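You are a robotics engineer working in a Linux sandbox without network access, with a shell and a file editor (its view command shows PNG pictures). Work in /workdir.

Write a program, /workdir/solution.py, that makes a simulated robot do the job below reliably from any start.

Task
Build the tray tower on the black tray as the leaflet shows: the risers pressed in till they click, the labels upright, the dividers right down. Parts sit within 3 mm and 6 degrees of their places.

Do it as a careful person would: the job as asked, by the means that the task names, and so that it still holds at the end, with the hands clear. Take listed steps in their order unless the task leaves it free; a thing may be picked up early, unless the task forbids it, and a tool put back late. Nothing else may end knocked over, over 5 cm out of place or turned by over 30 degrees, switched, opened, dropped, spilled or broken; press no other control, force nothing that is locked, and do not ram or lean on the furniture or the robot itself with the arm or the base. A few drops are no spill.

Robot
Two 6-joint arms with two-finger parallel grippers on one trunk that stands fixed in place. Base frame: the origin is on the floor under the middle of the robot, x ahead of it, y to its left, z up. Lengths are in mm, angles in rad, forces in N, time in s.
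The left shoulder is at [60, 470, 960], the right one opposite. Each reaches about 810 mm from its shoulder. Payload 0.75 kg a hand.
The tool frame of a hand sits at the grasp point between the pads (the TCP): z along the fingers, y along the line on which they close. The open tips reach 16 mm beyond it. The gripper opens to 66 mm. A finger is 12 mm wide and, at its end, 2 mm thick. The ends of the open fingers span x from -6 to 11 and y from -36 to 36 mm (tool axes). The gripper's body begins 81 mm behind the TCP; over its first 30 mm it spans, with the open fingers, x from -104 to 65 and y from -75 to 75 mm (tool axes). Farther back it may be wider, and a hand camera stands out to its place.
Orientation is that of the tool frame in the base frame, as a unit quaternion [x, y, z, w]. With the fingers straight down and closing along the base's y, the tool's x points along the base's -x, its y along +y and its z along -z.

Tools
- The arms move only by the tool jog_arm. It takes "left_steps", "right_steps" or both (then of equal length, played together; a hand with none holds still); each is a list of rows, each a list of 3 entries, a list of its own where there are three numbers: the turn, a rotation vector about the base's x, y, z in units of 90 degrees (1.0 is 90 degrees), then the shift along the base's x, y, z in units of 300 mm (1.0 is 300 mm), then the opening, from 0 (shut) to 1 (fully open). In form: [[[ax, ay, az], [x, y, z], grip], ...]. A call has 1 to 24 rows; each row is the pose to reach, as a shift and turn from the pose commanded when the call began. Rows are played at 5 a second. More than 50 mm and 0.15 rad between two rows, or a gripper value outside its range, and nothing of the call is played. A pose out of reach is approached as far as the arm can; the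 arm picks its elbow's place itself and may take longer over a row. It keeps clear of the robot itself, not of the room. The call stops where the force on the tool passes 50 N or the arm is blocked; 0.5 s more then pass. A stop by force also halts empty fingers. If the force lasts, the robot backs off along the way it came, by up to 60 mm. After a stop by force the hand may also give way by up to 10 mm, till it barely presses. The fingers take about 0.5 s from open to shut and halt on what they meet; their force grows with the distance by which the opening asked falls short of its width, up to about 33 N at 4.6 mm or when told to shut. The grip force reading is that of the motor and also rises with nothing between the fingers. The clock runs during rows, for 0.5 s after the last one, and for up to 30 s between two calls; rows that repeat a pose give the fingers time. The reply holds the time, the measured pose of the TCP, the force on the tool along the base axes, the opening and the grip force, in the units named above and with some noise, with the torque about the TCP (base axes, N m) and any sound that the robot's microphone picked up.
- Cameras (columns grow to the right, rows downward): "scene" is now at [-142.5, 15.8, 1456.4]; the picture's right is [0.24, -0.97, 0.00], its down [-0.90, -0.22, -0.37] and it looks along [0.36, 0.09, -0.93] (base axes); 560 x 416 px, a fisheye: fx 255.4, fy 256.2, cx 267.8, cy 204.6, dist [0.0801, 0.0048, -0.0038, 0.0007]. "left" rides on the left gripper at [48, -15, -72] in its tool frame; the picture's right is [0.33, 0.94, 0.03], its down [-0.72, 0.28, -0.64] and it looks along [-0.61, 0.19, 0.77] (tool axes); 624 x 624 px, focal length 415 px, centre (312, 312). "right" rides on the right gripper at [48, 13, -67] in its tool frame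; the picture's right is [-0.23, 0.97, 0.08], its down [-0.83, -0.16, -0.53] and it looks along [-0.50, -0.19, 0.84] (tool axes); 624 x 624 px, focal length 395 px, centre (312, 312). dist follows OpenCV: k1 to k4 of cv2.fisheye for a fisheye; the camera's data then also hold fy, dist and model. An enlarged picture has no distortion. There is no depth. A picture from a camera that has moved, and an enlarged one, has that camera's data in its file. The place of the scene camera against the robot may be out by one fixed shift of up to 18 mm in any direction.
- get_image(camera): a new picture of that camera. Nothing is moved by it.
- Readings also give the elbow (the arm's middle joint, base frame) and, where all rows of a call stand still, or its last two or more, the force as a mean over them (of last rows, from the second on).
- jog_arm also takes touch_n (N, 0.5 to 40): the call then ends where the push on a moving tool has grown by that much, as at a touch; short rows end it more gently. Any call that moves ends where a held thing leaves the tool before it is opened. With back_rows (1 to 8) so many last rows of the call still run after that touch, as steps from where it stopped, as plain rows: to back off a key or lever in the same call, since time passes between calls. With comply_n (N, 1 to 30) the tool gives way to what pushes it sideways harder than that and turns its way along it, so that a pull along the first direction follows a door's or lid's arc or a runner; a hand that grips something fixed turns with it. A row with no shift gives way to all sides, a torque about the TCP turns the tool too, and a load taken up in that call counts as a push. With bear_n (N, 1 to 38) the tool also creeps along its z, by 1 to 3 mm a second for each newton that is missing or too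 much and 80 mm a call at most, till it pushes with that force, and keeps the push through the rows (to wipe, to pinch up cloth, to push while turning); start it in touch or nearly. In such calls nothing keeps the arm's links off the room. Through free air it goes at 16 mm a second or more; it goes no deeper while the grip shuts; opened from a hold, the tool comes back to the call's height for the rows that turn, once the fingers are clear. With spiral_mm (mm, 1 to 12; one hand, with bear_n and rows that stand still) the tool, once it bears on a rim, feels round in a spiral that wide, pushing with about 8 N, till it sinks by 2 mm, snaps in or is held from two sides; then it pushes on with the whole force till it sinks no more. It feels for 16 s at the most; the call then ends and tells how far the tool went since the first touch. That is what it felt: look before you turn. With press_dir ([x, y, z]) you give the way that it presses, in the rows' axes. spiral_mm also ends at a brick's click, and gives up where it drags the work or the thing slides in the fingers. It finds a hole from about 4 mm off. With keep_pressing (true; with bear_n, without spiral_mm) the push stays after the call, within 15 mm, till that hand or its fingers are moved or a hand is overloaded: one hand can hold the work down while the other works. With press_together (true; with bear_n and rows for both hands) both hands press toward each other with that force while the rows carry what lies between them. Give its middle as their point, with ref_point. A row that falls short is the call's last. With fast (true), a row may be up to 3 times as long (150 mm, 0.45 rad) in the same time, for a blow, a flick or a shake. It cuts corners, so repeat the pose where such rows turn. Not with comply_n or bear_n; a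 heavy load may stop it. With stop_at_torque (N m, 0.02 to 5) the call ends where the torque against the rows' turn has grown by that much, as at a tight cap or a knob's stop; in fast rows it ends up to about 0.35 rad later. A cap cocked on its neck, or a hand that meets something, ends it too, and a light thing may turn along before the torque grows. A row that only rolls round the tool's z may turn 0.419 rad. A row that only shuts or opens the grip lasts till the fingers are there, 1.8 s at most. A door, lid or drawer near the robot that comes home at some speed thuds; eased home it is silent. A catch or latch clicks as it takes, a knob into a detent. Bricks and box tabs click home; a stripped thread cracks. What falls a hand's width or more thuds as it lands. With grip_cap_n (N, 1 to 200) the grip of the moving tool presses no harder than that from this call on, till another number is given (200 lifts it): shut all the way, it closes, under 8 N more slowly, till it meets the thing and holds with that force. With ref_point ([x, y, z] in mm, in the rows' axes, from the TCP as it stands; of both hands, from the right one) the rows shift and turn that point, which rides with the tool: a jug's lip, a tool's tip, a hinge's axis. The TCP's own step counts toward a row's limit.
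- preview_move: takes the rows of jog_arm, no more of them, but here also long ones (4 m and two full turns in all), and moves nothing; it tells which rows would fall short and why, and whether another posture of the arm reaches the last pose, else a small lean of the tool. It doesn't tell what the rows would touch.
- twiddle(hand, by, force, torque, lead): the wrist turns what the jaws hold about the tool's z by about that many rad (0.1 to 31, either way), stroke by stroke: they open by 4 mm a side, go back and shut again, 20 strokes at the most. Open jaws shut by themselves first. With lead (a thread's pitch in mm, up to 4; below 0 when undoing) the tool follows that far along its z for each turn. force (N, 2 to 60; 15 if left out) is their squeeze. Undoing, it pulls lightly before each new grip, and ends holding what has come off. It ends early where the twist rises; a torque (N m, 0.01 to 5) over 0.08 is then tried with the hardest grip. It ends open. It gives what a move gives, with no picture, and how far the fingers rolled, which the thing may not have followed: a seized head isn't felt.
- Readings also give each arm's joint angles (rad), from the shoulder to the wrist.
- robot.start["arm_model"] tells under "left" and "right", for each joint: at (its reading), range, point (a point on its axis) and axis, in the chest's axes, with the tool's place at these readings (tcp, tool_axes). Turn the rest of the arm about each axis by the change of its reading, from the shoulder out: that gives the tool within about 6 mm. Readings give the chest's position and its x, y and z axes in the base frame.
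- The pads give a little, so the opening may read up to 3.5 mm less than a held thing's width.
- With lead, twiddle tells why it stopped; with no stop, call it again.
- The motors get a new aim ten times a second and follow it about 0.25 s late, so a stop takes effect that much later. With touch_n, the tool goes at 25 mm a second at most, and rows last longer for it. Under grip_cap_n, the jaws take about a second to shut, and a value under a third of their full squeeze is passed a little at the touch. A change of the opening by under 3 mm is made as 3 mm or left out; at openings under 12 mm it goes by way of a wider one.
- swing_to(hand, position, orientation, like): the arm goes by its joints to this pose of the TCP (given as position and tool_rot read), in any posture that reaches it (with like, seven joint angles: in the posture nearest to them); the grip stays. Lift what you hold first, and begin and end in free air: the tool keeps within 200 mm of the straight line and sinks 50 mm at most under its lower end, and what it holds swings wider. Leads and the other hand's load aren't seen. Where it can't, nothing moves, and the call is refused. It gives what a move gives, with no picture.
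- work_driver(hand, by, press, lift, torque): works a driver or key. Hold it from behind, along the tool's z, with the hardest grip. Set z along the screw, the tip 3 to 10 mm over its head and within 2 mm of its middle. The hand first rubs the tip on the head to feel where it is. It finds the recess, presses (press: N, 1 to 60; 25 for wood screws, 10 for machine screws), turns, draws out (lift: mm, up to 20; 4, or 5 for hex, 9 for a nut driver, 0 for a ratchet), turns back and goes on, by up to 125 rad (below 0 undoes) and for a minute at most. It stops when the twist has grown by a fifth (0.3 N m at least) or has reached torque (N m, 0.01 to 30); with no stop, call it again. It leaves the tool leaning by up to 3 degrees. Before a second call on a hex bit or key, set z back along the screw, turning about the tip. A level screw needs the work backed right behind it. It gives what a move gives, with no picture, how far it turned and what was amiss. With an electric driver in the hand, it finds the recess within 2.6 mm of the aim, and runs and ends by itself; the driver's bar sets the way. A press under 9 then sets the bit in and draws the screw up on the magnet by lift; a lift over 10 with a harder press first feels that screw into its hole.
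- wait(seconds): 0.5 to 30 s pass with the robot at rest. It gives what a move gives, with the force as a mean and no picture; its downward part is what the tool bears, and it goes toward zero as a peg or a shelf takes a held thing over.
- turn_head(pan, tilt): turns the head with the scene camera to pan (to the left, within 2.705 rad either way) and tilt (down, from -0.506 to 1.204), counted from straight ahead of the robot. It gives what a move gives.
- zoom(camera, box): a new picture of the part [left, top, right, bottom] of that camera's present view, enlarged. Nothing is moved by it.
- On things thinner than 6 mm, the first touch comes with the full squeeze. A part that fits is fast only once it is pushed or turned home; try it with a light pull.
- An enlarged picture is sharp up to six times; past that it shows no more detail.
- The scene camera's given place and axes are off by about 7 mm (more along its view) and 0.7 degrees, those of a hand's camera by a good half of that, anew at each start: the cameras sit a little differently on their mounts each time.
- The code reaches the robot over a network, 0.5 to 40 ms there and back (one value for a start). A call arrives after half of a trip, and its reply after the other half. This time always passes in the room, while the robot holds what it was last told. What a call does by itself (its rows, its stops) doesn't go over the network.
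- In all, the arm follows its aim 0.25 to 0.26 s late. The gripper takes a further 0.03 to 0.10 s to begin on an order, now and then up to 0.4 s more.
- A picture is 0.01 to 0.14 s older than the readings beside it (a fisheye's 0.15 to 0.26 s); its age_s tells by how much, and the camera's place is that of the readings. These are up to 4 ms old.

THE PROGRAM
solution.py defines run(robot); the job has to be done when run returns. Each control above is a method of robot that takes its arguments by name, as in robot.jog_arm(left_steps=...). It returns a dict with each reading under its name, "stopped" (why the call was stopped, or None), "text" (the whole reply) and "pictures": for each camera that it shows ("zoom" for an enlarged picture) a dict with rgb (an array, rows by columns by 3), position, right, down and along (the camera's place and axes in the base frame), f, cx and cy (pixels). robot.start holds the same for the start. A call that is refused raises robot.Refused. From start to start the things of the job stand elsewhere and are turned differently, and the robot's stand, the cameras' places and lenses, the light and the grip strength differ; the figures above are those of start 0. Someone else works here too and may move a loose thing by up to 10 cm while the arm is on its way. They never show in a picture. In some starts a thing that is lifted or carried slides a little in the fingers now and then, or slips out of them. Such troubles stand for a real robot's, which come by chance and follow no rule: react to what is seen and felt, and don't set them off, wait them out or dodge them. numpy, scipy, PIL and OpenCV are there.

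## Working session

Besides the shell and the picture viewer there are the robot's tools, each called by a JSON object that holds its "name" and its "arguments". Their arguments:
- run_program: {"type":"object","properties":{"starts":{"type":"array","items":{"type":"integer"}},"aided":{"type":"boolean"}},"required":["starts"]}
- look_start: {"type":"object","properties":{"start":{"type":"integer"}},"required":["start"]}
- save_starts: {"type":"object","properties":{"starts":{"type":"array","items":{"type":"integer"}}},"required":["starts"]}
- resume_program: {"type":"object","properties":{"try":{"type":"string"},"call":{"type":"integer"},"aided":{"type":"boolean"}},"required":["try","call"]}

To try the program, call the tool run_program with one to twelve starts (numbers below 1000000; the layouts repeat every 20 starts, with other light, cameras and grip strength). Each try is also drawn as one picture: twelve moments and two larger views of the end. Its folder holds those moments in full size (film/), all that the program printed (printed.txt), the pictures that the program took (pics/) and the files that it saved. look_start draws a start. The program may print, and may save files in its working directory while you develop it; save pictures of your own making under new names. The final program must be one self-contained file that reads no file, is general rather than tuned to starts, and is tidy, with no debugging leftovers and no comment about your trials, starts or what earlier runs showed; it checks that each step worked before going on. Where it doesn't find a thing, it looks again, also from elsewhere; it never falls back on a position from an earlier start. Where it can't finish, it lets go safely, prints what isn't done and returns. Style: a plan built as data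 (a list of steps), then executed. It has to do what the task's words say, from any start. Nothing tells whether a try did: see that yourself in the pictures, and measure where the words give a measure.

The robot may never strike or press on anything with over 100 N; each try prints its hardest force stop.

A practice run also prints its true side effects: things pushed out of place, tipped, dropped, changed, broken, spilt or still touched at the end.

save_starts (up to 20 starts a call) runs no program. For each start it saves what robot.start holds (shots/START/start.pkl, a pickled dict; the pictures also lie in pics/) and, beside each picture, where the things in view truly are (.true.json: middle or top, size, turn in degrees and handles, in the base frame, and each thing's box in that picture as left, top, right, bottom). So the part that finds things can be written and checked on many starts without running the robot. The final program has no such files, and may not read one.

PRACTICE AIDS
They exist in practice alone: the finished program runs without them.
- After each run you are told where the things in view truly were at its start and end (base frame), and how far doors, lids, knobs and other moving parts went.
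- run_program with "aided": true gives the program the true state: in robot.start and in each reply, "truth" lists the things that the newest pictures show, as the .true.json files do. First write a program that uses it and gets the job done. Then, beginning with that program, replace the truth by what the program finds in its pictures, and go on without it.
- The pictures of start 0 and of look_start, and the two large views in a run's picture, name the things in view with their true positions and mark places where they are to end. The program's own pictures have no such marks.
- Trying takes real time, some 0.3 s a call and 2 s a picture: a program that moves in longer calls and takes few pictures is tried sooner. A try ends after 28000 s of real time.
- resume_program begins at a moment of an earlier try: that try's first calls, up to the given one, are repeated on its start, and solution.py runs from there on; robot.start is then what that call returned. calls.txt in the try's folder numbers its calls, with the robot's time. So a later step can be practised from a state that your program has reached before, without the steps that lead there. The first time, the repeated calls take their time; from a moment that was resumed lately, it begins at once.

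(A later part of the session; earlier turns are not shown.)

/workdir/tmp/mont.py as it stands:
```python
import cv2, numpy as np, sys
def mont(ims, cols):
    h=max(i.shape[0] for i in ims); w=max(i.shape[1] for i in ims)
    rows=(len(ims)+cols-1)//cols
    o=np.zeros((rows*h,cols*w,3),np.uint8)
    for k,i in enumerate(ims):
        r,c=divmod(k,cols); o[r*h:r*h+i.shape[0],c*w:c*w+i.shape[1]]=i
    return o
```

View /workdir/tmp/a.png

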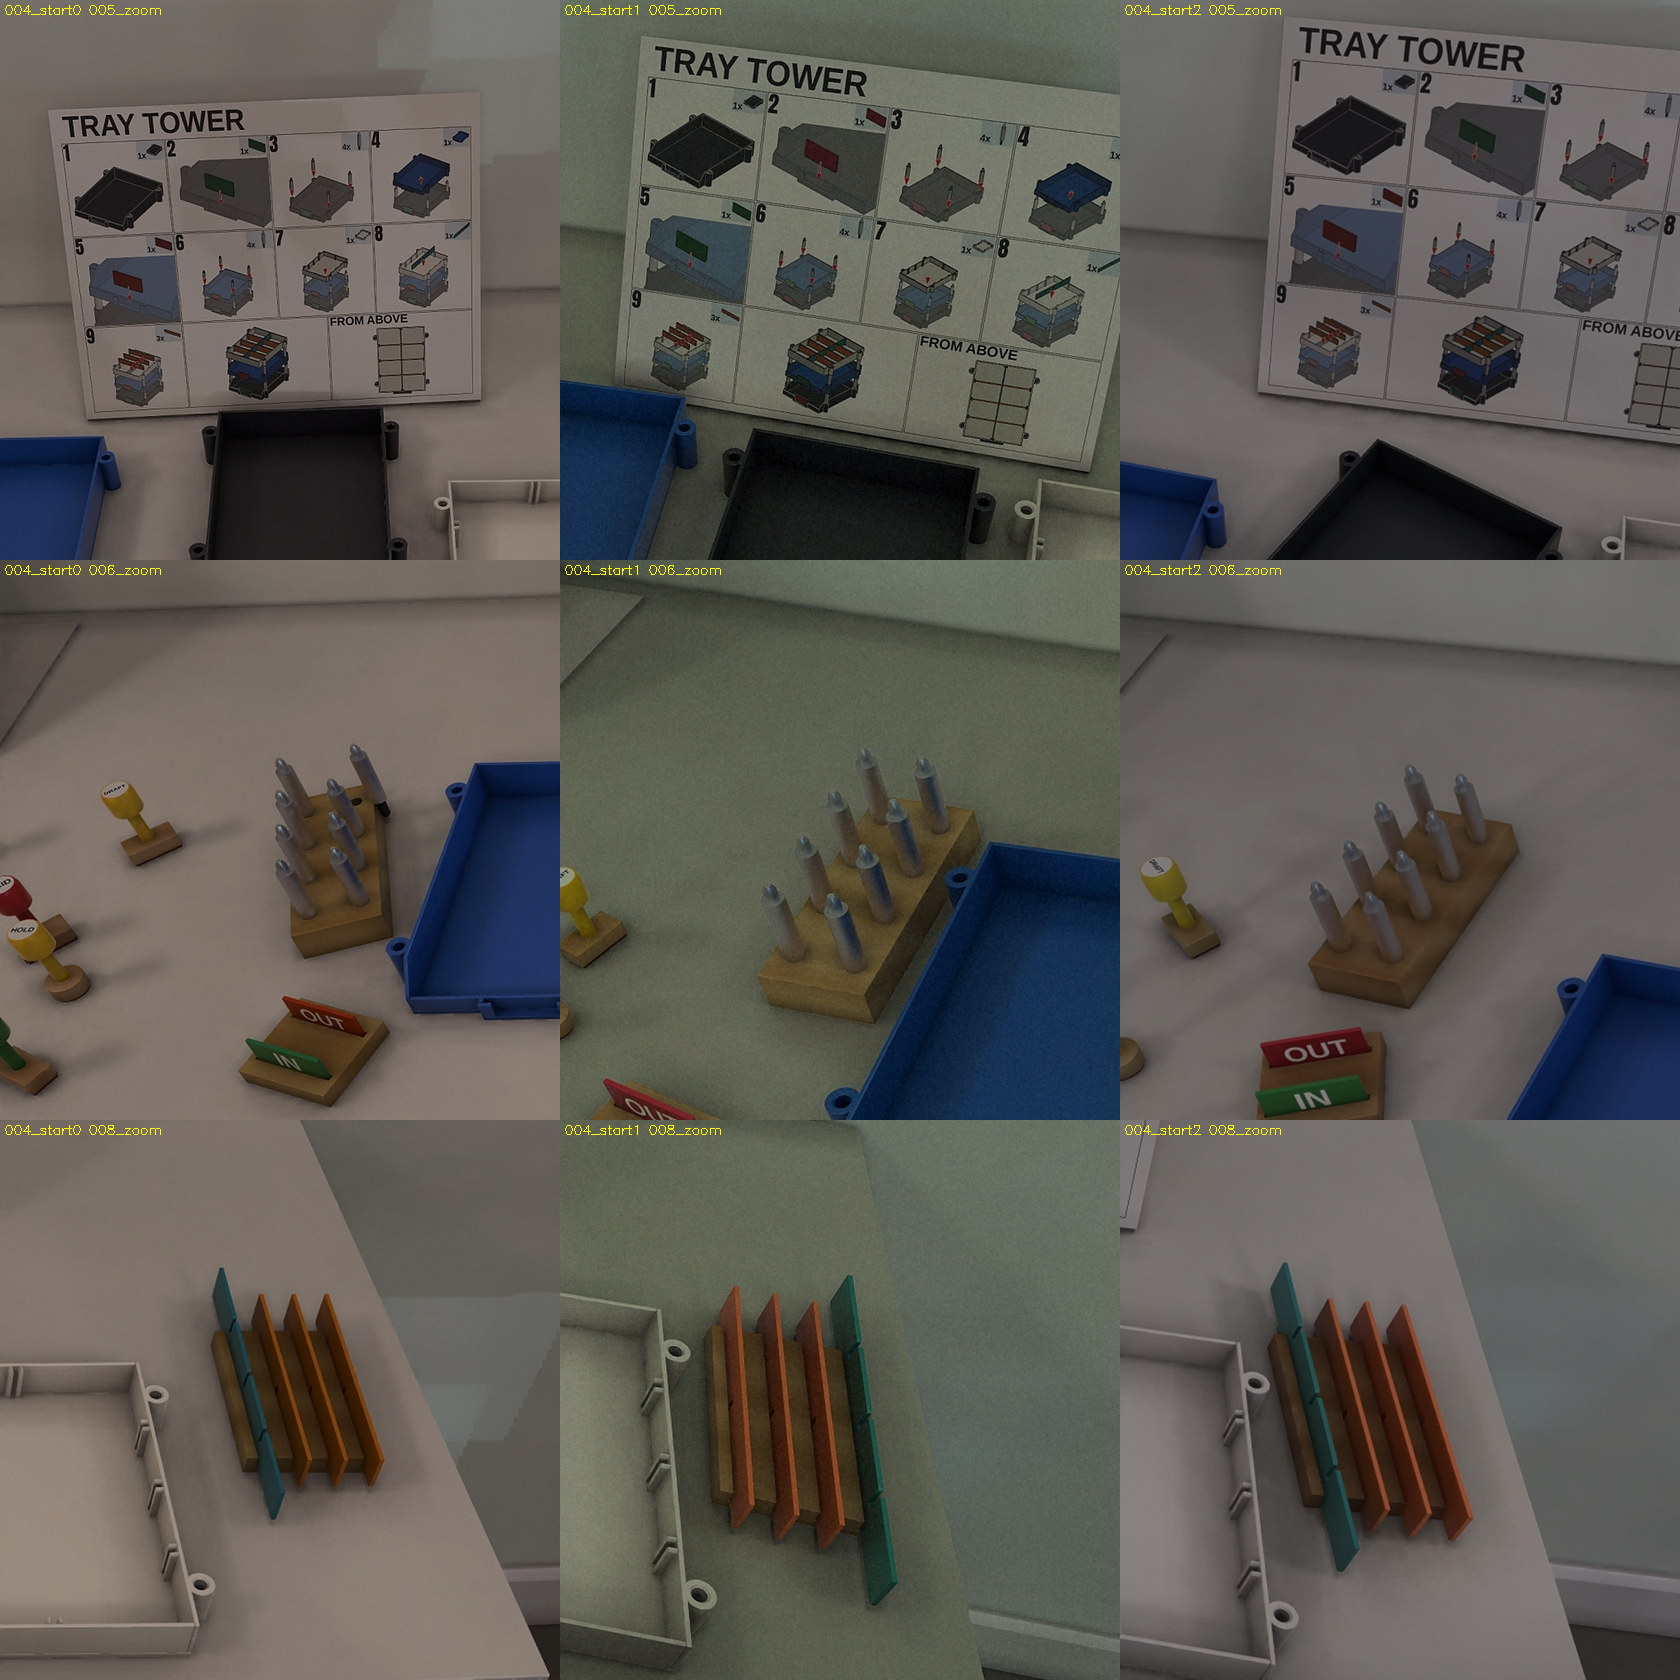

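{"name": "run_program", "arguments": {"starts": [3,4,5,6,7,8,9,10,11], "aided": true}}

```text
start 3: the program ran to its end; ended at 6 s after 11 calls; force stops 0; side effects: none; picture: runs/005_start3/film.png
truly, at the start (base frame, mm): memo tray middle [432.0, -38.0, 768.0], turned -102.0 degrees; memo tray middle [342.0, -261.0, 768.0], turned 79.0 degrees; pen tray middle [444.0, 194.0, 764.0], turned 94.0 degrees; label plate middle [410.0, 364.0, 768.0], turned 62.0 degrees; label plate middle [443.0, 347.0, 768.0], turned 62.0 degrees; long divider middle [344.0, -413.0, 768.0], turned -12.0 degrees; short divider middle [340.0, -435.0, 768.0], turned -12.0 degrees; short divider middle [335.0, -457.0, 768.0], turned -12.0 degrees; short divider middle [331.0, -479.0, 768.0], turned -12.0 degrees; tray riser middle [524.0, 429.0, 791.0], turned 27.0 degrees; tray riser middle [554.0, 407.0, 791.0], turned -70.0 degrees; tray riser middle [584.0, 386.0, 791.0], turned 97.0 degrees; tray riser middle [614.0, 364.0, 791.0], turned -32.0 degrees; tray riser middle [504.0, 400.0, 791.0], turned 39.0 degrees; tray riser middle [534.0, 379.0, 791.0], turned 147.0 degrees; tray riser middle [564.0, 357.0, 791.0], turned 55.0 degrees
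truly, at the end (base frame, mm): memo tray middle [432.0, -38.0, 768.0], turned -102.0 degrees; memo tray middle [342.0, -261.0, 768.0], turned 79.0 degrees; pen tray middle [444.0, 194.0, 764.0], turned 94.0 degrees; label plate middle [410.0, 364.0, 768.0], turned 62.0 degrees; label plate middle [443.0, 347.0, 768.0], turned 62.0 degrees; long divider middle [344.0, -413.0, 768.0], turned -12.0 degrees; short divider middle [340.0, -435.0, 768.0], turned -12.0 degrees; short divider middle [335.0, -457.0, 768.0], turned -12.0 degrees; short divider middle [331.0, -479.0, 768.0], turned -12.0 degrees; tray riser middle [524.0, 429.0, 791.0], turned 27.0 degrees; tray riser middle [554.0, 407.0, 791.0], turned -70.0 degrees; tray riser middle [584.0, 386.0, 791.0], turned 97.0 degrees; tray riser middle [614.0, 364.0, 791.0], turned -32.0 degrees; tray riser middle [504.0, 400.0, 791.0], turned 39.0 degrees; tray riser middle [534.0, 379.0, 791.0], turned 147.0 degrees; tray riser middle [564.0, 357.0, 791.0], turned 55.0 degrees

start 4: the program ran to its end; ended at 6 s after 11 calls; force stops 0; side effects: none; picture: runs/005_start4/film.png
truly, at the start (base frame, mm): memo tray middle [485.0, -164.0, 772.0], turned -103.0 degrees; memo tray middle [526.0, 77.0, 772.0], turned -104.0 degrees; pen tray middle [436.0, -397.0, 768.0], turned -103.0 degrees; label plate middle [486.0, 263.0, 772.0], turned 72.0 degrees; label plate middle [445.0, 276.0, 772.0], turned 72.0 degrees; long divider middle [396.0, -586.0, 772.0], turned -12.0 degrees; short divider middle [401.0, -561.0, 772.0], turned -12.0 degrees; short divider middle [406.0, -536.0, 772.0], turned -12.0 degrees; short divider middle [390.0, -611.0, 772.0], turned -12.0 degrees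; tray riser middle [582.0, 308.0, 800.0], turned 173.0 degrees; tray riser middle [563.0, 272.0, 800.0], turned 62.0 degrees; tray riser middle [600.0, 252.0, 800.0], turned 124.0 degrees; tray riser middle [638.0, 232.0, 800.0], turned -83.0 degrees; oblong stamp middle [513.0, 575.0, 782.0], turned -113.0 degrees; round stamp middle [573.0, 598.0, 782.0], turned -136.0 degrees; round stamp middle [514.0, 514.0, 782.0], turned -88.0 degrees
truly, at the end (base frame, mm): memo tray middle [485.0, -164.0, 772.0], turned -103.0 degrees; memo tray middle [526.0, 77.0, 772.0], turned -104.0 degrees; pen tray middle [436.0, -397.0, 768.0], turned -103.0 degrees; label plate middle [486.0, 263.0, 772.0], turned 72.0 degrees; label plate middle [445.0, 276.0, 772.0], turned 72.0 degrees; long divider middle [396.0, -586.0, 772.0], turned -12.0 degrees; short divider middle [401.0, -561.0, 772.0], turned -12.0 degrees; short divider middle [406.0, -536.0, 772.0], turned -12.0 degrees; short divider middle [390.0, -611.0, 772.0], turned -12.0 degrees; tray riser middle [582.0, 308.0, 800.0], turned 173.0 degrees; tray riser middle [620.0, 288.0, 800.0], turned -160.0 degrees; tray riser middle [563.0, 272.0, 800.0], turned 62.0 degrees; tray riser middle [600.0, 252.0, 800.0], turned 124.0 degrees; tray riser middle [638.0, 232.0, 800.0], turned -83.0 degrees; tray riser middle [676.0, 212.0, 800.0], turned 85.0 degrees; divider holder middle [398.0, -574.0, 759.0], turned -102.0 degrees

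start 5: the program ran to its end; ended at 6 s after 11 calls; force stops 0; side effects: none; picture: runs/005_start5/film.png
truly, at the start (base frame, mm): memo tray middle [458.0, 83.0, 772.0], turned -86.0 degrees; memo tray middle [482.0, -194.0, 772.0], turned -73.0 degrees; pen tray middle [427.0, 310.0, 769.0], turned -86.0 degrees; label plate middle [320.0, 500.0, 772.0], turned 117.0 degrees; label plate middle [286.0, 484.0, 772.0], turned 117.0 degrees; long divider middle [617.0, -283.0, 767.0], turned 11.0 degrees; short divider middle [614.0, -319.0, 772.0], turned 11.0 degrees; short divider middle [618.0, -341.0, 772.0], turned 11.0 degrees; short divider middle [622.0, -363.0, 772.0], turned 11.0 degrees; tray riser middle [407.0, 476.0, 796.0], turned 124.0 degrees; tray riser middle [441.0, 491.0, 796.0], turned 113.0 degrees; tray riser middle [475.0, 506.0, 796.0], turned 39.0 degrees; tray riser middle [509.0, 520.0, 796.0], turned 114.0 degrees; tray riser middle [421.0, 444.0, 796.0], turned 114.0 degrees; tray riser middle [455.0, 458.0, 796.0], turned 162.0 degrees; tray riser middle [489.0, 473.0, 796.0], turned 114.0 degrees
truly, at the end (base frame, mm): memo tray middle [458.0, 83.0, 772.0], turned -86.0 degrees; memo tray middle [482.0, -194.0, 772.0], turned -73.0 degrees; pen tray middle [427.0, 310.0, 769.0], turned -86.0 degrees; label plate middle [320.0, 500.0, 772.0], turned 117.0 degrees; label plate middle [286.0, 484.0, 772.0], turned 117.0 degrees; long divider middle [617.0, -283.0, 767.0], turned 11.0 degrees; short divider middle [614.0, -319.0, 772.0], turned 11.0 degrees; short divider middle [618.0, -341.0, 772.0], turned 11.0 degrees; short divider middle [622.0, -363.0, 772.0], turned 11.0 degrees; tray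 riser middle [407.0, 476.0, 796.0], turned 124.0 degrees; tray riser middle [441.0, 491.0, 796.0], turned 113.0 degrees; tray riser middle [475.0, 506.0, 796.0], turned 39.0 degrees; tray riser middle [509.0, 520.0, 796.0], turned 114.0 degrees; tray riser middle [421.0, 444.0, 796.0], turned 114.0 degrees; tray riser middle [455.0, 458.0, 796.0], turned 162.0 degrees; tray riser middle [489.0, 473.0, 796.0], turned 114.0 degrees

start 6: the program ran to its end; ended at 6 s after 11 calls; force stops 0; side effects: none; picture: runs/005_start6/film.png
truly, at the start (base frame, mm): memo tray middle [373.0, -67.0, 767.0], turned -94.0 degrees; memo tray middle [371.0, -310.0, 767.0], turned 78.0 degrees; pen tray middle [464.0, 160.0, 763.0], turned 73.0 degrees; label plate middle [375.0, 368.0, 767.0], turned 58.0 degrees; label plate middle [341.0, 390.0, 767.0], turned 58.0 degrees; long divider middle [387.0, -467.0, 767.0], turned -15.0 degrees; short divider middle [381.0, -490.0, 767.0], turned -15.0 degrees; short divider middle [375.0, -514.0, 767.0], turned -15.0 degrees; short divider middle [369.0, -537.0, 767.0], turned -15.0 degrees; tray riser middle [559.0, 374.0, 793.0], turned -117.0 degrees; tray riser middle [625.0, 365.0, 793.0], turned 70.0 degrees; tray riser middle [665.0, 359.0, 793.0], turned -166.0 degrees; tray riser middle [705.0, 353.0, 793.0], turned -104.0 degrees; tray riser middle [579.0, 333.0, 793.0], turned -165.0 degrees; tray riser middle [619.0, 327.0, 793.0], turned 81.0 degrees; tray riser middle [659.0, 321.0, 793.0], turned 108.0 degrees
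truly, at the end (base frame, mm): memo tray middle [373.0, -67.0, 767.0], turned -94.0 degrees; memo tray middle [371.0, -310.0, 767.0], turned 78.0 degrees; pen tray middle [464.0, 160.0, 763.0], turned 73.0 degrees; label plate middle [375.0, 368.0, 767.0], turned 58.0 degrees; label plate middle [341.0, 390.0, 767.0], turned 58.0 degrees; long divider middle [387.0, -467.0, 767.0], turned -15.0 degrees; short divider middle [381.0, -490.0, 767.0], turned -15.0 degrees; short divider middle [375.0, -514.0, 767.0], turned -15.0 degrees; short divider middle [369.0, -537.0, 767.0], turned -15.0 degrees; tray riser middle [559.0, 374.0, 793.0], turned -117.0 degrees; tray riser middle [625.0, 365.0, 793.0], turned 70.0 degrees; tray riser middle [665.0, 359.0, 793.0], turned -166.0 degrees; tray riser middle [705.0, 353.0, 793.0], turned -104.0 degrees; tray riser middle [579.0, 333.0, 793.0], turned -165.0 degrees; tray riser middle [619.0, 327.0, 793.0], turned 81.0 degrees; tray riser middle [659.0, 321.0, 793.0], turned 108.0 degrees

start 7: the program ran to its end; ended at 6 s after 11 calls; force stops 0; side effects: none; picture: runs/005_start7/film.png
truly, at the start (base frame, mm): memo tray middle [533.0, -168.0, 772.0], turned -102.0 degrees; memo tray middle [468.0, -386.0, 772.0], turned 82.0 degrees; pen tray middle [545.0, 107.0, 768.0], turned 71.0 degrees; label plate middle [482.0, 308.0, 772.0], turned 100.0 degrees; label plate middle [521.0, 314.0, 772.0], turned 100.0 degrees; long divider middle [547.0, -542.0, 772.0], turned -15.0 degrees; short divider middle [540.0, -565.0, 772.0], turned -15.0 degrees; short divider middle [534.0, -588.0, 772.0], turned -15.0 degrees; short divider middle [528.0, -611.0, 772.0], turned -15.0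 degrees; tray riser middle [597.0, 291.0, 797.0], turned -13.0 degrees; tray riser middle [636.0, 298.0, 797.0], turned -49.0 degrees; tray riser middle [675.0, 304.0, 797.0], turned -151.0 degrees; tray riser middle [715.0, 311.0, 797.0], turned -128.0 degrees; tray riser middle [603.0, 254.0, 797.0], turned 14.0 degrees; tray riser middle [642.0, 260.0, 797.0], turned -103.0 degrees; tray riser middle [681.0, 267.0, 797.0], turned 99.0 degrees
truly, at the end (base frame, mm): memo tray middle [533.0, -168.0, 772.0], turned -102.0 degrees; memo tray middle [468.0, -386.0, 772.0], turned 82.0 degrees; pen tray middle [545.0, 107.0, 768.0], turned 71.0 degrees; label plate middle [482.0, 308.0, 772.0], turned 100.0 degrees; label plate middle [521.0, 314.0, 772.0], turned 100.0 degrees; long divider middle [547.0, -542.0, 772.0], turned -15.0 degrees; short divider middle [540.0, -565.0, 772.0], turned -15.0 degrees; short divider middle [534.0, -588.0, 772.0], turned -15.0 degrees; short divider middle [528.0, -611.0, 772.0], turned -15.0 degrees; tray riser middle [597.0, 291.0, 797.0], turned -13.0 degrees; tray riser middle [636.0, 298.0, 797.0], turned -49.0 degrees; tray riser middle [675.0, 304.0, 797.0], turned -151.0 degrees; tray riser middle [715.0, 311.0, 797.0], turned -128.0 degrees; tray riser middle [603.0, 254.0, 797.0], turned 14.0 degrees; tray riser middle [642.0, 260.0, 797.0], turned -103.0 degrees; tray riser middle [681.0, 267.0, 797.0], turned 99.0 degrees

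start 8: the program crashed; ended at 6 s after 4 calls; force stops 0; side effects: none; picture: runs/005_start8/film.png
truly, at the start (base frame, mm): memo tray middle [489.0, -61.0, 762.0], turned -85.0 degrees; memo tray middle [411.0, 177.0, 762.0], turned -80.0 degrees; pen tray middle [489.0, -283.0, 759.0], turned -88.0 degrees; label plate middle [354.0, 357.0, 762.0], turned 98.0 degrees; label plate middle [390.0, 363.0, 762.0], turned 98.0 degrees; long divider middle [471.0, -502.0, 762.0], turned 0.0 degrees; short divider middle [471.0, -480.0, 762.0], turned 0.0 degrees; short divider middle [471.0, -457.0, 762.0], turned 0.0 degrees; short divider middle [471.0, -524.0, 762.0], turned 0.0 degrees; round stamp middle [374.0, 774.0, 775.0], turned -87.0 degrees; oblong stamp middle [321.0, 680.0, 775.0], turned -72.0 degrees; round stamp middle [378.0, 652.0, 775.0], turned -48.0 degrees; oblong stamp middle [438.0, 796.0, 775.0], turned -65.0 degrees; oblong stamp middle [325.0, 590.0, 775.0], turned -57.0 degrees; round stamp middle [440.0, 653.0, 775.0], turned -116.0 degrees; oblong stamp middle [488.0, 802.0, 775.0], turned -76.0 degrees
truly, at the end (base frame, mm): memo tray middle [489.0, -61.0, 762.0], turned -85.0 degrees; memo tray middle [411.0, 177.0, 762.0], turned -80.0 degrees; pen tray middle [489.0, -283.0, 759.0], turned -88.0 degrees; label plate middle [354.0, 357.0, 762.0], turned 98.0 degrees; label plate middle [390.0, 363.0, 762.0], turned 98.0 degrees; long divider middle [471.0, -502.0, 762.0], turned 0.0 degrees; short divider middle [471.0, -480.0, 762.0], turned 0.0 degrees; short divider middle [471.0, -457.0, 762.0], turned 0.0 degrees; short divider middle [471.0, -524.0, 762.0], turned 0.0 degrees; oblong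 stamp middle [321.0, 680.0, 775.0], turned -72.0 degrees; oblong stamp middle [325.0, 590.0, 775.0], turned -57.0 degrees; round stamp middle [378.0, 652.0, 775.0], turned -48.0 degrees; round stamp middle [374.0, 774.0, 775.0], turned -87.0 degrees; oblong stamp middle [408.0, 564.0, 775.0], turned -21.0 degrees; round stamp middle [440.0, 653.0, 775.0], turned -116.0 degrees
  return _methods._mean(a, axis=axis, dtype=dtype,
  ret = ret.dtype.type(ret / rcount)
Traceback (most recent call last):
  File "solution.py", line 22, in run
    z(mean('riser'),42); z(mean('label'),42); z(mean('divider'),42)
    ~^^^^^^^^^^^^^^^^^^
  File "solution.py", line 18, in z
    u=proj(p,X); robot.zoom(camera='scene',box=[int(u[0]-h),int(u[1]-h),int(u[0]+h),int(u[1]+h)])
                                                ~~~^^^^^^^^
ValueError: cannot convert float NaN to integer

start 9: the program ran to its end; ended at 6 s after 11 calls; force stops 0; side effects: none; picture: runs/005_start9/film.png
truly, at the start (base frame, mm): memo tray middle [437.0, -53.0, 768.0], turned -89.0 degrees; memo tray middle [432.0, 180.0, 768.0], turned 91.0 degrees; pen tray middle [498.0, -287.0, 764.0], turned -84.0 degrees; label plate middle [339.0, 352.0, 768.0], turned 73.0 degrees; label plate middle [378.0, 340.0, 768.0], turned 73.0 degrees; long divider middle [565.0, -448.0, 768.0], turned 5.0 degrees; short divider middle [567.0, -472.0, 768.0], turned 5.0 degrees; short divider middle [571.0, -521.0, 768.0], turned 5.0 degrees; tray riser middle [444.0, 420.0, 794.0], turned 51.0 degrees; tray riser middle [484.0, 423.0, 794.0], turned 94.0 degrees; tray riser middle [525.0, 426.0, 794.0], turned -59.0 degrees; tray riser middle [566.0, 429.0, 794.0], turned -8.0 degrees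; tray riser middle [447.0, 381.0, 794.0], turned -162.0 degrees; tray riser middle [487.0, 384.0, 794.0], turned -127.0 degrees; tray riser middle [528.0, 387.0, 794.0], turned -2.0 degrees; tray riser middle [569.0, 390.0, 794.0], turned -122.0 degrees
truly, at the end (base frame, mm): memo tray middle [437.0, -53.0, 768.0], turned -89.0 degrees; memo tray middle [432.0, 180.0, 768.0], turned 91.0 degrees; pen tray middle [498.0, -287.0, 764.0], turned -84.0 degrees; label plate middle [339.0, 352.0, 768.0], turned 73.0 degrees; label plate middle [378.0, 340.0, 768.0], turned 73.0 degrees; long divider middle [565.0, -448.0, 768.0], turned 5.0 degrees; short divider middle [567.0, -472.0, 768.0], turned 5.0 degrees; short divider middle [569.0, -496.0, 768.0], turned 5.0 degrees; short divider middle [571.0, -521.0, 768.0], turned 5.0 degrees; tray riser middle [444.0, 420.0, 794.0], turned 51.0 degrees; tray riser middle [484.0, 423.0, 794.0], turned 94.0 degrees; tray riser middle [525.0, 426.0, 794.0], turned -59.0 degrees; tray riser middle [566.0, 429.0, 794.0], turned -8.0 degrees; tray riser middle [447.0, 381.0, 794.0], turned -162.0 degrees; tray riser middle [487.0, 384.0, 794.0], turned -127.0 degrees; tray riser middle [528.0, 387.0, 794.0], turned -2.0 degrees

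start 10: the program ran to its end; ended at 6 s after 11 calls; force stops 0; side effects: none; picture: runs/005_start10/film.png
truly, at the start (base frame, mm): memo tray middle [457.0, 81.0, 768.0], turned -77.0 degrees; memo tray middle [461.0, -159.0, 768.0], turned 94.0 degrees; pen tray middle [421.0, 310.0, 764.0], turned 98.0 degrees; label plate middle [313.0, 499.0, 768.0], turned 79.0 degrees; label plate middle [353.0, 492.0, 768.0], turned 79.0 degrees; long divider middle [575.0, -283.0, 768.0], turned 14.0 degrees; short divider middle [581.0, -307.0, 768.0], turned 14.0 degrees; short divider middle [587.0, -330.0, 768.0], turned 14.0 degrees; short divider middle [593.0, -353.0, 768.0], turned 14.0 degrees; tray riser middle [422.0, 544.0, 794.0], turned 76.0 degrees; tray riser middle [460.0, 532.0, 794.0], turned -137.0 degrees; tray riser middle [499.0, 519.0, 794.0], turned 59.0 degrees; tray riser middle [537.0, 507.0, 794.0], turned 72.0 degrees; tray riser middle [410.0, 508.0, 794.0], turned 98.0 degrees; tray riser middle [448.0, 495.0, 794.0], turned 173.0 degrees; tray riser middle [487.0, 483.0, 794.0], turned 44.0 degrees
truly, at the end (base frame, mm): memo tray middle [457.0, 81.0, 768.0], turned -77.0 degrees; memo tray middle [461.0, -159.0, 768.0], turned 94.0 degrees; pen tray middle [421.0, 310.0, 764.0], turned 98.0 degrees; label plate middle [313.0, 499.0, 768.0], turned 79.0 degrees; label plate middle [353.0, 492.0, 768.0], turned 79.0 degrees; long divider middle [575.0, -283.0, 768.0], turned 14.0 degrees; short divider middle [581.0, -307.0, 768.0], turned 14.0 degrees; short divider middle [587.0, -330.0, 768.0], turned 14.0 degrees; short divider middle [593.0, -353.0, 768.0], turned 14.0 degrees; tray riser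 middle [422.0, 544.0, 794.0], turned 76.0 degrees; tray riser middle [460.0, 532.0, 794.0], turned -137.0 degrees; tray riser middle [499.0, 519.0, 794.0], turned 59.0 degrees; tray riser middle [537.0, 507.0, 794.0], turned 72.0 degrees; tray riser middle [410.0, 508.0, 794.0], turned 98.0 degrees; tray riser middle [448.0, 495.0, 794.0], turned 173.0 degrees; tray riser middle [487.0, 483.0, 794.0], turned 44.0 degrees

start 11: the program ran to its end; ended at 6 s after 11 calls; force stops 0; side effects: none; picture: runs/005_start11/film.png
truly, at the start (base frame, mm): memo tray middle [457.0, -61.0, 766.0], turned -97.0 degrees; memo tray middle [462.0, 178.0, 766.0], turned -88.0 degrees; pen tray middle [410.0, -286.0, 762.0], turned -89.0 degrees; label plate middle [316.0, 348.0, 766.0], turned -109.0 degrees; label plate middle [352.0, 336.0, 766.0], turned -109.0 degrees; long divider middle [566.0, -421.0, 760.0], turned 10.0 degrees; short divider middle [578.0, -460.0, 766.0], turned 4.0 degrees; short divider middle [580.0, -482.0, 766.0], turned 4.0 degrees; short divider middle [581.0, -505.0, 766.0], turned 4.0 degrees; tray riser middle [476.0, 349.0, 790.0], turned 124.0 degrees; tray riser middle [508.0, 370.0, 790.0], turned -148.0 degrees; tray riser middle [539.0, 391.0, 790.0], turned -63.0 degrees; tray riser middle [571.0, 413.0, 790.0], turned -59.0 degrees; tray riser middle [497.0, 319.0, 790.0], turned 124.0 degrees; tray riser middle [528.0, 340.0, 790.0], turned 124.0 degrees; tray riser middle [559.0, 361.0, 790.0], turned 124.0 degrees
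truly, at the end (base frame, mm): memo tray middle [457.0, -61.0, 766.0], turned -97.0 degrees; memo tray middle [462.0, 178.0, 766.0], turned -88.0 degrees; pen tray middle [410.0, -286.0, 762.0], turned -89.0 degrees; label plate middle [316.0, 348.0, 766.0], turned -109.0 degrees; label plate middle [352.0, 336.0, 766.0], turned -109.0 degrees; long divider middle [566.0, -421.0, 760.0], turned 10.0 degrees; short divider middle [578.0, -460.0, 766.0], turned 4.0 degrees; short divider middle [580.0, -482.0, 766.0], turned 4.0 degrees; short divider middle [581.0, -505.0, 766.0], turned 4.0 degrees; tray riser middle [476.0, 349.0, 790.0], turned 124.0 degrees; tray riser middle [508.0, 370.0, 790.0], turned -148.0 degrees; tray riser middle [539.0, 391.0, 790.0], turned -63.0 degrees; tray riser middle [571.0, 413.0, 790.0], turned -59.0 degrees; tray riser middle [497.0, 319.0, 790.0], turned 124.0 degrees; tray riser middle [528.0, 340.0, 790.0], turned 124.0 degrees; tray riser middle [559.0, 361.0, 790.0], turned 124.0 degrees
```

{"name": "run_program", "arguments": {"starts": [12,13,14,15,16,17,18,19], "aided": true}}

```text
start 12: the program ran to its end; ended at 6 s after 11 calls; force stops 0; side effects: none; picture: runs/006_start12/film.png
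truly, at the start (base frame, mm): memo tray middle [492.0, -5.0, 761.0], turned -91.0 degrees; memo tray middle [470.0, 246.0, 761.0], turned -78.0 degrees; pen tray middle [471.0, -260.0, 757.0], turned -99.0 degrees; label plate middle [396.0, 437.0, 761.0], turned -100.0 degrees; label plate middle [437.0, 430.0, 761.0], turned 80.0 degrees; long divider middle [517.0, -450.0, 761.0], turned 176.0 degrees; short divider middle [519.0, -425.0, 761.0], turned 176.0 degrees; short divider middle [515.0, -475.0, 761.0], turned -4.0 degrees; short divider middle [514.0, -499.0, 761.0], turned -4.0 degrees; tray riser middle [577.0, 439.0, 788.0], turned 37.0 degrees; tray riser middle [618.0, 440.0, 788.0], turned 61.0 degrees; tray riser middle [659.0, 440.0, 788.0], turned -140.0 degrees; tray riser middle [700.0, 463.0, 787.0], turned 130.0 degrees; tray riser middle [577.0, 400.0, 788.0], turned 107.0 degrees; tray riser middle [618.0, 401.0, 788.0], turned 91.0 degrees; tray riser middle [659.0, 401.0, 788.0], turned 91.0 degrees
truly, at the end (base frame, mm): memo tray middle [492.0, -5.0, 761.0], turned -91.0 degrees; memo tray middle [470.0, 246.0, 761.0], turned -78.0 degrees; pen tray middle [471.0, -260.0, 757.0], turned -99.0 degrees; label plate middle [396.0, 437.0, 761.0], turned -100.0 degrees; label plate middle [437.0, 430.0, 761.0], turned 80.0 degrees; long divider middle [517.0, -450.0, 761.0], turned 176.0 degrees; short divider middle [519.0, -425.0, 761.0], turned 176.0 degrees; short divider middle [515.0, -475.0, 761.0], turned -4.0 degrees; short divider middle [514.0, -499.0, 761.0], turned -4.0 degrees; tray riser middle [577.0, 439.0, 788.0], turned 37.0 degrees; tray riser middle [618.0, 440.0, 788.0], turned 61.0 degrees; tray riser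 middle [659.0, 440.0, 788.0], turned -140.0 degrees; tray riser middle [700.0, 463.0, 787.0], turned 130.0 degrees; tray riser middle [577.0, 400.0, 788.0], turned 107.0 degrees; tray riser middle [618.0, 401.0, 788.0], turned 91.0 degrees; tray riser middle [659.0, 401.0, 788.0], turned 91.0 degrees

start 13: the program ran to its end; ended at 6 s after 11 calls; force stops 0; side effects: none; picture: runs/006_start13/film.png
truly, at the start (base frame, mm): memo tray middle [449.0, -43.0, 774.0], turned -94.0 degrees; memo tray middle [461.0, 207.0, 774.0], turned -105.0 degrees; pen tray middle [387.0, -298.0, 770.0], turned -94.0 degrees; label plate middle [478.0, 398.0, 774.0], turned 67.0 degrees; label plate middle [516.0, 382.0, 774.0], turned 67.0 degrees; long divider middle [353.0, -434.0, 774.0], turned 3.0 degrees; short divider middle [354.0, -459.0, 774.0], turned 3.0 degrees; short divider middle [355.0, -484.0, 774.0], turned 3.0 degrees; short divider middle [356.0, -508.0, 774.0], turned 3.0 degrees; tray riser middle [595.0, 385.0, 800.0], turned 89.0 degrees; tray riser middle [636.0, 384.0, 800.0], turned 89.0 degrees; tray riser middle [677.0, 384.0, 800.0], turned 162.0 degrees; tray riser middle [719.0, 384.0, 800.0], turned 89.0 degrees; tray riser middle [594.0, 345.0, 800.0], turned -11.0 degrees; tray riser middle [636.0, 345.0, 800.0], turned 89.0 degrees; tray riser middle [677.0, 345.0, 800.0], turned -11.0 degrees
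truly, at the end (base frame, mm): memo tray middle [449.0, -43.0, 774.0], turned -94.0 degrees; memo tray middle [461.0, 207.0, 774.0], turned -105.0 degrees; pen tray middle [387.0, -298.0, 770.0], turned -94.0 degrees; label plate middle [478.0, 398.0, 774.0], turned 67.0 degrees; label plate middle [516.0, 382.0, 774.0], turned 67.0 degrees; long divider middle [353.0, -434.0, 774.0], turned 3.0 degrees; short divider middle [354.0, -459.0, 774.0], turned 3.0 degrees; short divider middle [355.0, -484.0, 774.0], turned 3.0 degrees; short divider middle [356.0, -508.0, 774.0], turned 3.0 degrees; tray riser middle [595.0, 385.0, 800.0], turned 89.0 degrees; tray riser middle [636.0, 384.0, 800.0], turned 89.0 degrees; tray riser middle [677.0, 384.0, 800.0], turned 162.0 degrees; tray riser middle [719.0, 384.0, 800.0], turned 89.0 degrees; tray riser middle [594.0, 345.0, 800.0], turned -11.0 degrees; tray riser middle [636.0, 345.0, 800.0], turned 89.0 degrees; tray riser middle [677.0, 345.0, 800.0], turned -11.0 degrees

start 14: the program ran to its end; ended at 6 s after 11 calls; force stops 0; side effects: none; picture: runs/006_start14/film.png
truly, at the start (base frame, mm): memo tray middle [447.0, 15.0, 775.0], turned -81.0 degrees; memo tray middle [507.0, 258.0, 775.0], turned -82.0 degrees; pen tray middle [484.0, -232.0, 771.0], turned -84.0 degrees; label plate middle [361.0, 456.0, 775.0], turned 118.0 degrees; label plate middle [397.0, 475.0, 775.0], turned 118.0 degrees; long divider middle [656.0, -377.0, 775.0], turned -174.0 degrees; short divider middle [660.0, -425.0, 775.0], turned 6.0 degrees; short divider middle [658.0, -401.0, 775.0], turned 6.0 degrees; short divider middle [653.0, -353.0, 775.0], turned -174.0 degrees; tray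 riser middle [478.0, 459.0, 800.0], turned 97.0 degrees; tray riser middle [518.0, 464.0, 800.0], turned 32.0 degrees; tray riser middle [558.0, 469.0, 800.0], turned -82.0 degrees; tray riser middle [598.0, 473.0, 800.0], turned -93.0 degrees; tray riser middle [483.0, 421.0, 800.0], turned 97.0 degrees; tray riser middle [523.0, 426.0, 800.0], turned 157.0 degrees; tray riser middle [563.0, 431.0, 800.0], turned -146.0 degrees
truly, at the end (base frame, mm): memo tray middle [447.0, 15.0, 775.0], turned -81.0 degrees; memo tray middle [507.0, 258.0, 775.0], turned -82.0 degrees; pen tray middle [484.0, -232.0, 771.0], turned -84.0 degrees; label plate middle [361.0, 456.0, 775.0], turned 118.0 degrees; label plate middle [397.0, 475.0, 775.0], turned 118.0 degrees; long divider middle [656.0, -377.0, 775.0], turned -174.0 degrees; short divider middle [660.0, -425.0, 775.0], turned 6.0 degrees; short divider middle [658.0, -401.0, 775.0], turned 6.0 degrees; short divider middle [653.0, -353.0, 775.0], turned -174.0 degrees; tray riser middle [478.0, 459.0, 800.0], turned 97.0 degrees; tray riser middle [518.0, 464.0, 800.0], turned 32.0 degrees; tray riser middle [558.0, 469.0, 800.0], turned -82.0 degrees; tray riser middle [598.0, 473.0, 800.0], turned -93.0 degrees; tray riser middle [483.0, 421.0, 800.0], turned 97.0 degrees; tray riser middle [523.0, 426.0, 800.0], turned 157.0 degrees; tray riser middle [563.0, 431.0, 800.0], turned -146.0 degrees

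start 15: the program ran to its end; ended at 6 s after 11 calls; force stops 0; side effects: none; picture: runs/006_start15/film.png
truly, at the start (base frame, mm): memo tray middle [377.0, -5.0, 763.0], turned -104.0 degrees; memo tray middle [442.0, 236.0, 763.0], turned -98.0 degrees; pen tray middle [349.0, -232.0, 759.0], turned -95.0 degrees; label plate middle [462.0, 452.0, 763.0], turned 130.0 degrees; label plate middle [490.0, 476.0, 763.0], turned 130.0 degrees; long divider middle [398.0, -364.0, 757.0], turned 164.0 degrees; short divider middle [391.0, -405.0, 763.0], turned 165.0 degrees; short divider middle [385.0, -426.0, 763.0], turned 165.0 degrees; short divider middle [379.0, -448.0, 763.0], turned 165.0 degrees; tray riser middle [555.0, 391.0, 786.0], turned -14.0 degrees; tray riser middle [592.0, 392.0, 786.0], turned -97.0 degrees; tray riser middle [629.0, 393.0, 786.0], turned 30.0 degrees; tray riser middle [666.0, 394.0, 786.0], turned 91.0 degrees; tray riser middle [555.0, 356.0, 786.0], turned 91.0 degrees; tray riser middle [593.0, 357.0, 786.0], turned 91.0 degrees; tray riser middle [630.0, 358.0, 786.0], turned 91.0 degrees
truly, at the end (base frame, mm): memo tray middle [377.0, -5.0, 763.0], turned -104.0 degrees; memo tray middle [442.0, 236.0, 763.0], turned -98.0 degrees; pen tray middle [349.0, -232.0, 759.0], turned -95.0 degrees; label plate middle [462.0, 452.0, 763.0], turned 130.0 degrees; label plate middle [490.0, 476.0, 763.0], turned 130.0 degrees; long divider middle [398.0, -364.0, 757.0], turned 164.0 degrees; short divider middle [391.0, -405.0, 763.0], turned 165.0 degrees; short divider middle [385.0, -426.0, 763.0], turned 165.0 degrees; short divider middle [379.0, -448.0, 763.0], turned 165.0 degrees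; tray riser middle [555.0, 391.0, 786.0], turned -14.0 degrees; tray riser middle [592.0, 392.0, 786.0], turned -97.0 degrees; tray riser middle [629.0, 393.0, 786.0], turned 30.0 degrees; tray riser middle [666.0, 394.0, 786.0], turned 91.0 degrees; tray riser middle [555.0, 356.0, 786.0], turned 91.0 degrees; tray riser middle [593.0, 357.0, 786.0], turned 91.0 degrees; tray riser middle [630.0, 358.0, 786.0], turned 91.0 degrees

start 16: the program ran to its end; ended at 6 s after 11 calls; force stops 0; side effects: none; picture: runs/006_start16/film.png
truly, at the start (base frame, mm): memo tray middle [486.0, -11.0, 775.0], turned -80.0 degrees; memo tray middle [442.0, 226.0, 775.0], turned -85.0 degrees; pen tray middle [552.0, -231.0, 771.0], turned -80.0 degrees; label plate middle [336.0, 449.0, 775.0], turned 137.0 degrees; label plate middle [311.0, 422.0, 775.0], turned 137.0 degrees; long divider middle [665.0, -353.0, 775.0], turned 28.0 degrees; short divider middle [675.0, -373.0, 775.0], turned 28.0 degrees; short divider middle [686.0, -392.0, 775.0], turned 28.0 degrees; short divider middle [696.0, -412.0, 775.0], turned 28.0 degrees; tray riser middle [469.0, 460.0, 799.0], turned 61.0 degrees; tray riser middle [493.0, 434.0, 799.0], turned 164.0 degrees; round stamp middle [253.0, 841.0, 787.0], turned -42.0 degrees; oblong stamp middle [325.0, 834.0, 787.0], turned -151.0 degrees; oblong stamp middle [293.0, 696.0, 787.0], turned -81.0 degrees; round stamp middle [240.0, 662.0, 787.0], turned -85.0 degrees; round stamp middle [371.0, 777.0, 787.0], turned -59.0 degrees
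truly, at the end (base frame, mm): memo tray middle [486.0, -11.0, 775.0], turned -80.0 degrees; memo tray middle [442.0, 226.0, 775.0], turned -85.0 degrees; pen tray middle [552.0, -231.0, 771.0], turned -80.0 degrees; label plate middle [336.0, 449.0, 775.0], turned 137.0 degrees; label plate middle [311.0, 422.0, 775.0], turned 137.0 degrees; long divider middle [665.0, -353.0, 775.0], turned 28.0 degrees; short divider middle [675.0, -373.0, 775.0], turned 28.0 degrees; short divider middle [686.0, -392.0, 775.0], turned 28.0 degrees; short divider middle [696.0, -412.0, 775.0], turned 28.0 degrees; tray riser middle [469.0, 460.0, 799.0], turned 61.0 degrees; tray riser middle [493.0, 434.0, 799.0], turned 164.0 degrees; round stamp middle [240.0, 662.0, 787.0], turned -85.0 degrees; oblong stamp middle [293.0, 696.0, 787.0], turned -81.0 degrees; round stamp middle [253.0, 841.0, 787.0], turned -42.0 degrees; oblong stamp middle [325.0, 834.0, 787.0], turned -151.0 degrees; round stamp middle [371.0, 777.0, 787.0], turned -59.0 degrees

start 17: the program crashed; ended at 6 s after 4 calls; force stops 0; side effects: none; picture: runs/006_start17/film.png
truly, at the start (base frame, mm): memo tray middle [416.0, 32.0, 768.0], turned -93.0 degrees; memo tray middle [396.0, -210.0, 768.0], turned 85.0 degrees; pen tray middle [503.0, 273.0, 764.0], turned 99.0 degrees; label plate middle [477.0, 467.0, 768.0], turned 110.0 degrees; label plate middle [441.0, 454.0, 768.0], turned 110.0 degrees; long divider middle [408.0, -347.0, 768.0], turned -12.0 degrees; short divider middle [404.0, -369.0, 768.0], turned -12.0 degrees; short divider middle [399.0, -392.0, 768.0], turned -12.0 degrees; short divider middle [395.0, -414.0, 768.0], turned -12.0 degrees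; tray riser middle [581.0, 450.0, 792.0], turned 12.0 degrees; tray riser middle [619.0, 448.0, 792.0], turned 30.0 degrees; tray riser middle [657.0, 446.0, 792.0], turned 68.0 degrees; tray riser middle [579.0, 414.0, 792.0], turned -110.0 degrees; tray riser middle [617.0, 412.0, 792.0], turned 87.0 degrees; tray riser middle [656.0, 410.0, 792.0], turned 157.0 degrees; round stamp middle [397.0, 741.0, 779.0], turned -136.0 degrees
truly, at the end (base frame, mm): memo tray middle [416.0, 32.0, 768.0], turned -93.0 degrees; memo tray middle [396.0, -210.0, 768.0], turned 85.0 degrees; pen tray middle [503.0, 273.0, 764.0], turned 99.0 degrees; label plate middle [477.0, 467.0, 768.0], turned 110.0 degrees; label plate middle [441.0, 454.0, 768.0], turned 110.0 degrees; long divider middle [408.0, -347.0, 768.0], turned -12.0 degrees; short divider middle [404.0, -369.0, 768.0], turned -12.0 degrees; short divider middle [399.0, -392.0, 768.0], turned -12.0 degrees; short divider middle [395.0, -414.0, 768.0], turned -12.0 degrees; tray riser middle [581.0, 450.0, 792.0], turned 12.0 degrees; round stamp middle [397.0, 741.0, 779.0], turned -136.0 degrees; oblong stamp middle [419.0, 673.0, 779.0], turned -88.0 degrees
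  return _methods._mean(a, axis=axis, dtype=dtype,
  ret = ret.dtype.type(ret / rcount)
Traceback (most recent call last):
  File "solution.py", line 22, in run
    z(mean('riser'),42); z(mean('label'),42); z(mean('divider'),42)
    ~^^^^^^^^^^^^^^^^^^
  File "solution.py", line 18, in z
    u=proj(p,X); robot.zoom(camera='scene',box=[int(u[0]-h),int(u[1]-h),int(u[0]+h),int(u[1]+h)])
                                                ~~~^^^^^^^^
ValueError: cannot convert float NaN to integer

start 18: the program ran to its end; ended at 6 s after 11 calls; force stops 0; side effects: none; picture: runs/006_start18/film.png
truly, at the start (base frame, mm): memo tray middle [411.0, -24.0, 770.0], turned -104.0 degrees; memo tray middle [444.0, 213.0, 770.0], turned -97.0 degrees; pen tray middle [428.0, -285.0, 766.0], turned -87.0 degrees; label plate middle [338.0, 412.0, 770.0], turned 118.0 degrees; label plate middle [372.0, 430.0, 770.0], turned 118.0 degrees; long divider middle [421.0, -438.0, 770.0], turned -14.0 degrees; short divider middle [416.0, -461.0, 770.0], turned -14.0 degrees; short divider middle [410.0, -484.0, 770.0], turned -14.0 degrees; short divider middle [404.0, -506.0, 770.0], turned -14.0 degrees; tray riser middle [483.0, 382.0, 795.0], turned -53.0 degrees; tray riser middle [522.0, 383.0, 795.0], turned 123.0 degrees; tray riser middle [561.0, 384.0, 795.0], turned -130.0 degrees; tray riser middle [600.0, 385.0, 795.0], turned -39.0 degrees; tray riser middle [484.0, 345.0, 795.0], turned -150.0 degrees; tray riser middle [523.0, 346.0, 795.0], turned 92.0 degrees; tray riser middle [562.0, 347.0, 795.0], turned 92.0 degrees
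truly, at the end (base frame, mm): memo tray middle [411.0, -24.0, 770.0], turned -104.0 degrees; memo tray middle [444.0, 213.0, 770.0], turned -97.0 degrees; pen tray middle [428.0, -285.0, 766.0], turned -87.0 degrees; label plate middle [338.0, 412.0, 770.0], turned 118.0 degrees; label plate middle [372.0, 430.0, 770.0], turned 118.0 degrees; long divider middle [421.0, -438.0, 770.0], turned -14.0 degrees; short divider middle [416.0, -461.0, 770.0], turned -14.0 degrees; short divider middle [410.0, -484.0, 770.0], turned -14.0 degrees; short divider middle [404.0, -506.0, 770.0], turned -14.0 degrees; tray riser middle [483.0, 382.0, 795.0], turned -53.0 degrees; tray riser middle [522.0, 383.0, 795.0], turned 123.0 degrees; tray riser middle [561.0, 384.0, 795.0], turned -130.0 degrees; tray riser middle [600.0, 385.0, 795.0], turned -39.0 degrees; tray riser middle [484.0, 345.0, 795.0], turned -150.0 degrees; tray riser middle [523.0, 346.0, 795.0], turned 92.0 degrees; tray riser middle [562.0, 347.0, 795.0], turned 92.0 degrees

start 19: the program ran to its end; ended at 6 s after 11 calls; force stops 0; side effects: none; picture: runs/006_start19/film.png
truly, at the start (base frame, mm): memo tray middle [575.0, -43.0, 776.0], turned -79.0 degrees; memo tray middle [530.0, 178.0, 776.0], turned -73.0 degrees; pen tray middle [557.0, -278.0, 772.0], turned -74.0 degrees; label plate middle [324.0, 329.0, 776.0], turned -95.0 degrees; label plate middle [362.0, 325.0, 776.0], turned -95.0 degrees; long divider middle [691.0, -408.0, 776.0], turned 177.0 degrees; short divider middle [689.0, -431.0, 776.0], turned 177.0 degrees; short divider middle [688.0, -454.0, 776.0], turned 177.0 degrees; short divider middle [687.0, -478.0, 776.0], turned 177.0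 degrees; tray riser middle [439.0, 375.0, 801.0], turned 170.0 degrees; tray riser middle [478.0, 378.0, 801.0], turned -155.0 degrees; tray riser middle [517.0, 382.0, 801.0], turned 158.0 degrees; tray riser middle [555.0, 385.0, 801.0], turned 50.0 degrees; tray riser middle [415.0, 345.0, 800.0], turned 105.0 degrees; tray riser middle [481.0, 341.0, 801.0], turned -73.0 degrees; tray riser middle [520.0, 345.0, 801.0], turned 88.0 degrees
truly, at the end (base frame, mm): memo tray middle [575.0, -43.0, 776.0], turned -79.0 degrees; memo tray middle [530.0, 178.0, 776.0], turned -73.0 degrees; pen tray middle [557.0, -278.0, 772.0], turned -74.0 degrees; label plate middle [324.0, 329.0, 776.0], turned -95.0 degrees; label plate middle [362.0, 325.0, 776.0], turned -95.0 degrees; long divider middle [691.0, -408.0, 776.0], turned 177.0 degrees; short divider middle [689.0, -431.0, 776.0], turned 177.0 degrees; short divider middle [688.0, -454.0, 776.0], turned 177.0 degrees; short divider middle [687.0, -478.0, 776.0], turned 177.0 degrees; tray riser middle [439.0, 375.0, 801.0], turned 170.0 degrees; tray riser middle [478.0, 378.0, 801.0], turned -155.0 degrees; tray riser middle [517.0, 382.0, 801.0], turned 158.0 degrees; tray riser middle [555.0, 385.0, 801.0], turned 50.0 degrees; tray riser middle [415.0, 345.0, 800.0], turned 105.0 degrees; tray riser middle [481.0, 341.0, 801.0], turned -73.0 degrees; tray riser middle [520.0, 345.0, 801.0], turned 88.0 degrees
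```

```bash
cd /workdir; mkdir -p data; for s in $(seq 0 19); do d=$(ls -d runs/00[456]_start$s); mkdir -p data/ov$s; cp -r $d/pics $d/truth.json data/ov$s/ 2>/dev/null; done; ls data/ov3 data/ov3/pics | tr '\n' ' '; python3 - <<'E'
import sys; sys.path.insert(0,'/workdir/tmp')
from mont import *
ims=[];l=[]
for s in range(20):
    im=cv2.imread(f'/workdir/data/ov{s}/pics/009_zoom.png')
    if im is None: continue
    im=im[150:370]
    cv2.putText(im,str(s),(5,210),0,0.7,(0,255,255),2); ims.append(im)
    im=cv2.imread(f'/workdir/data/ov{s}/pics/007_zoom.png')[160:400,160:400].copy()
    cv2.putText(im,str(s),(5,230),0,0.7,(0,255,255),2); l.append(im)
for s in [0,6,12,19,7,13]:
    im=cv2.resize(cv2.imread(f'/workdir/data/ov{s}/pics/006_zoom.png')[100:460,100:460],(240,240),interpolation=cv2.INTER_AREA); l.append(im)
cv2.imwrite('/workdir/tmp/a.png',mont(ims,3))
cv2.imwrite('/workdir/tmp/b.png',mont(l,6))
E
```

```text
data/ov3: pics truth.json  data/ov3/pics: 000_left.json 000_left.png 000_right.json 000_right.png 000_scene.json 000_scene.png 004_scene.json 004_scene.png 005_zoom.json 005_zoom.png 006_zoom.json 006_zoom.png 007_zoom.json 007_zoom.png 008_zoom.json 008_zoom.png 009_zoom.json 009_zoom.png 010_zoom.json 010_zoom.png 011_zoom.json 011_zoom.png 012_zoom.json 012_zoom.png [ WARN:0@0.152] global loadsave.cpp:275 findDecoder imread_('/workdir/data/ov8/pics/009_zoom.png'): can't open/read file: check file path/integrity
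[ WARN:0@0.291] global loadsave.cpp:275 findDecoder imread_('/workdir/data/ov17/pics/009_zoom.png'): can't open/read file: check file path/integrity
```

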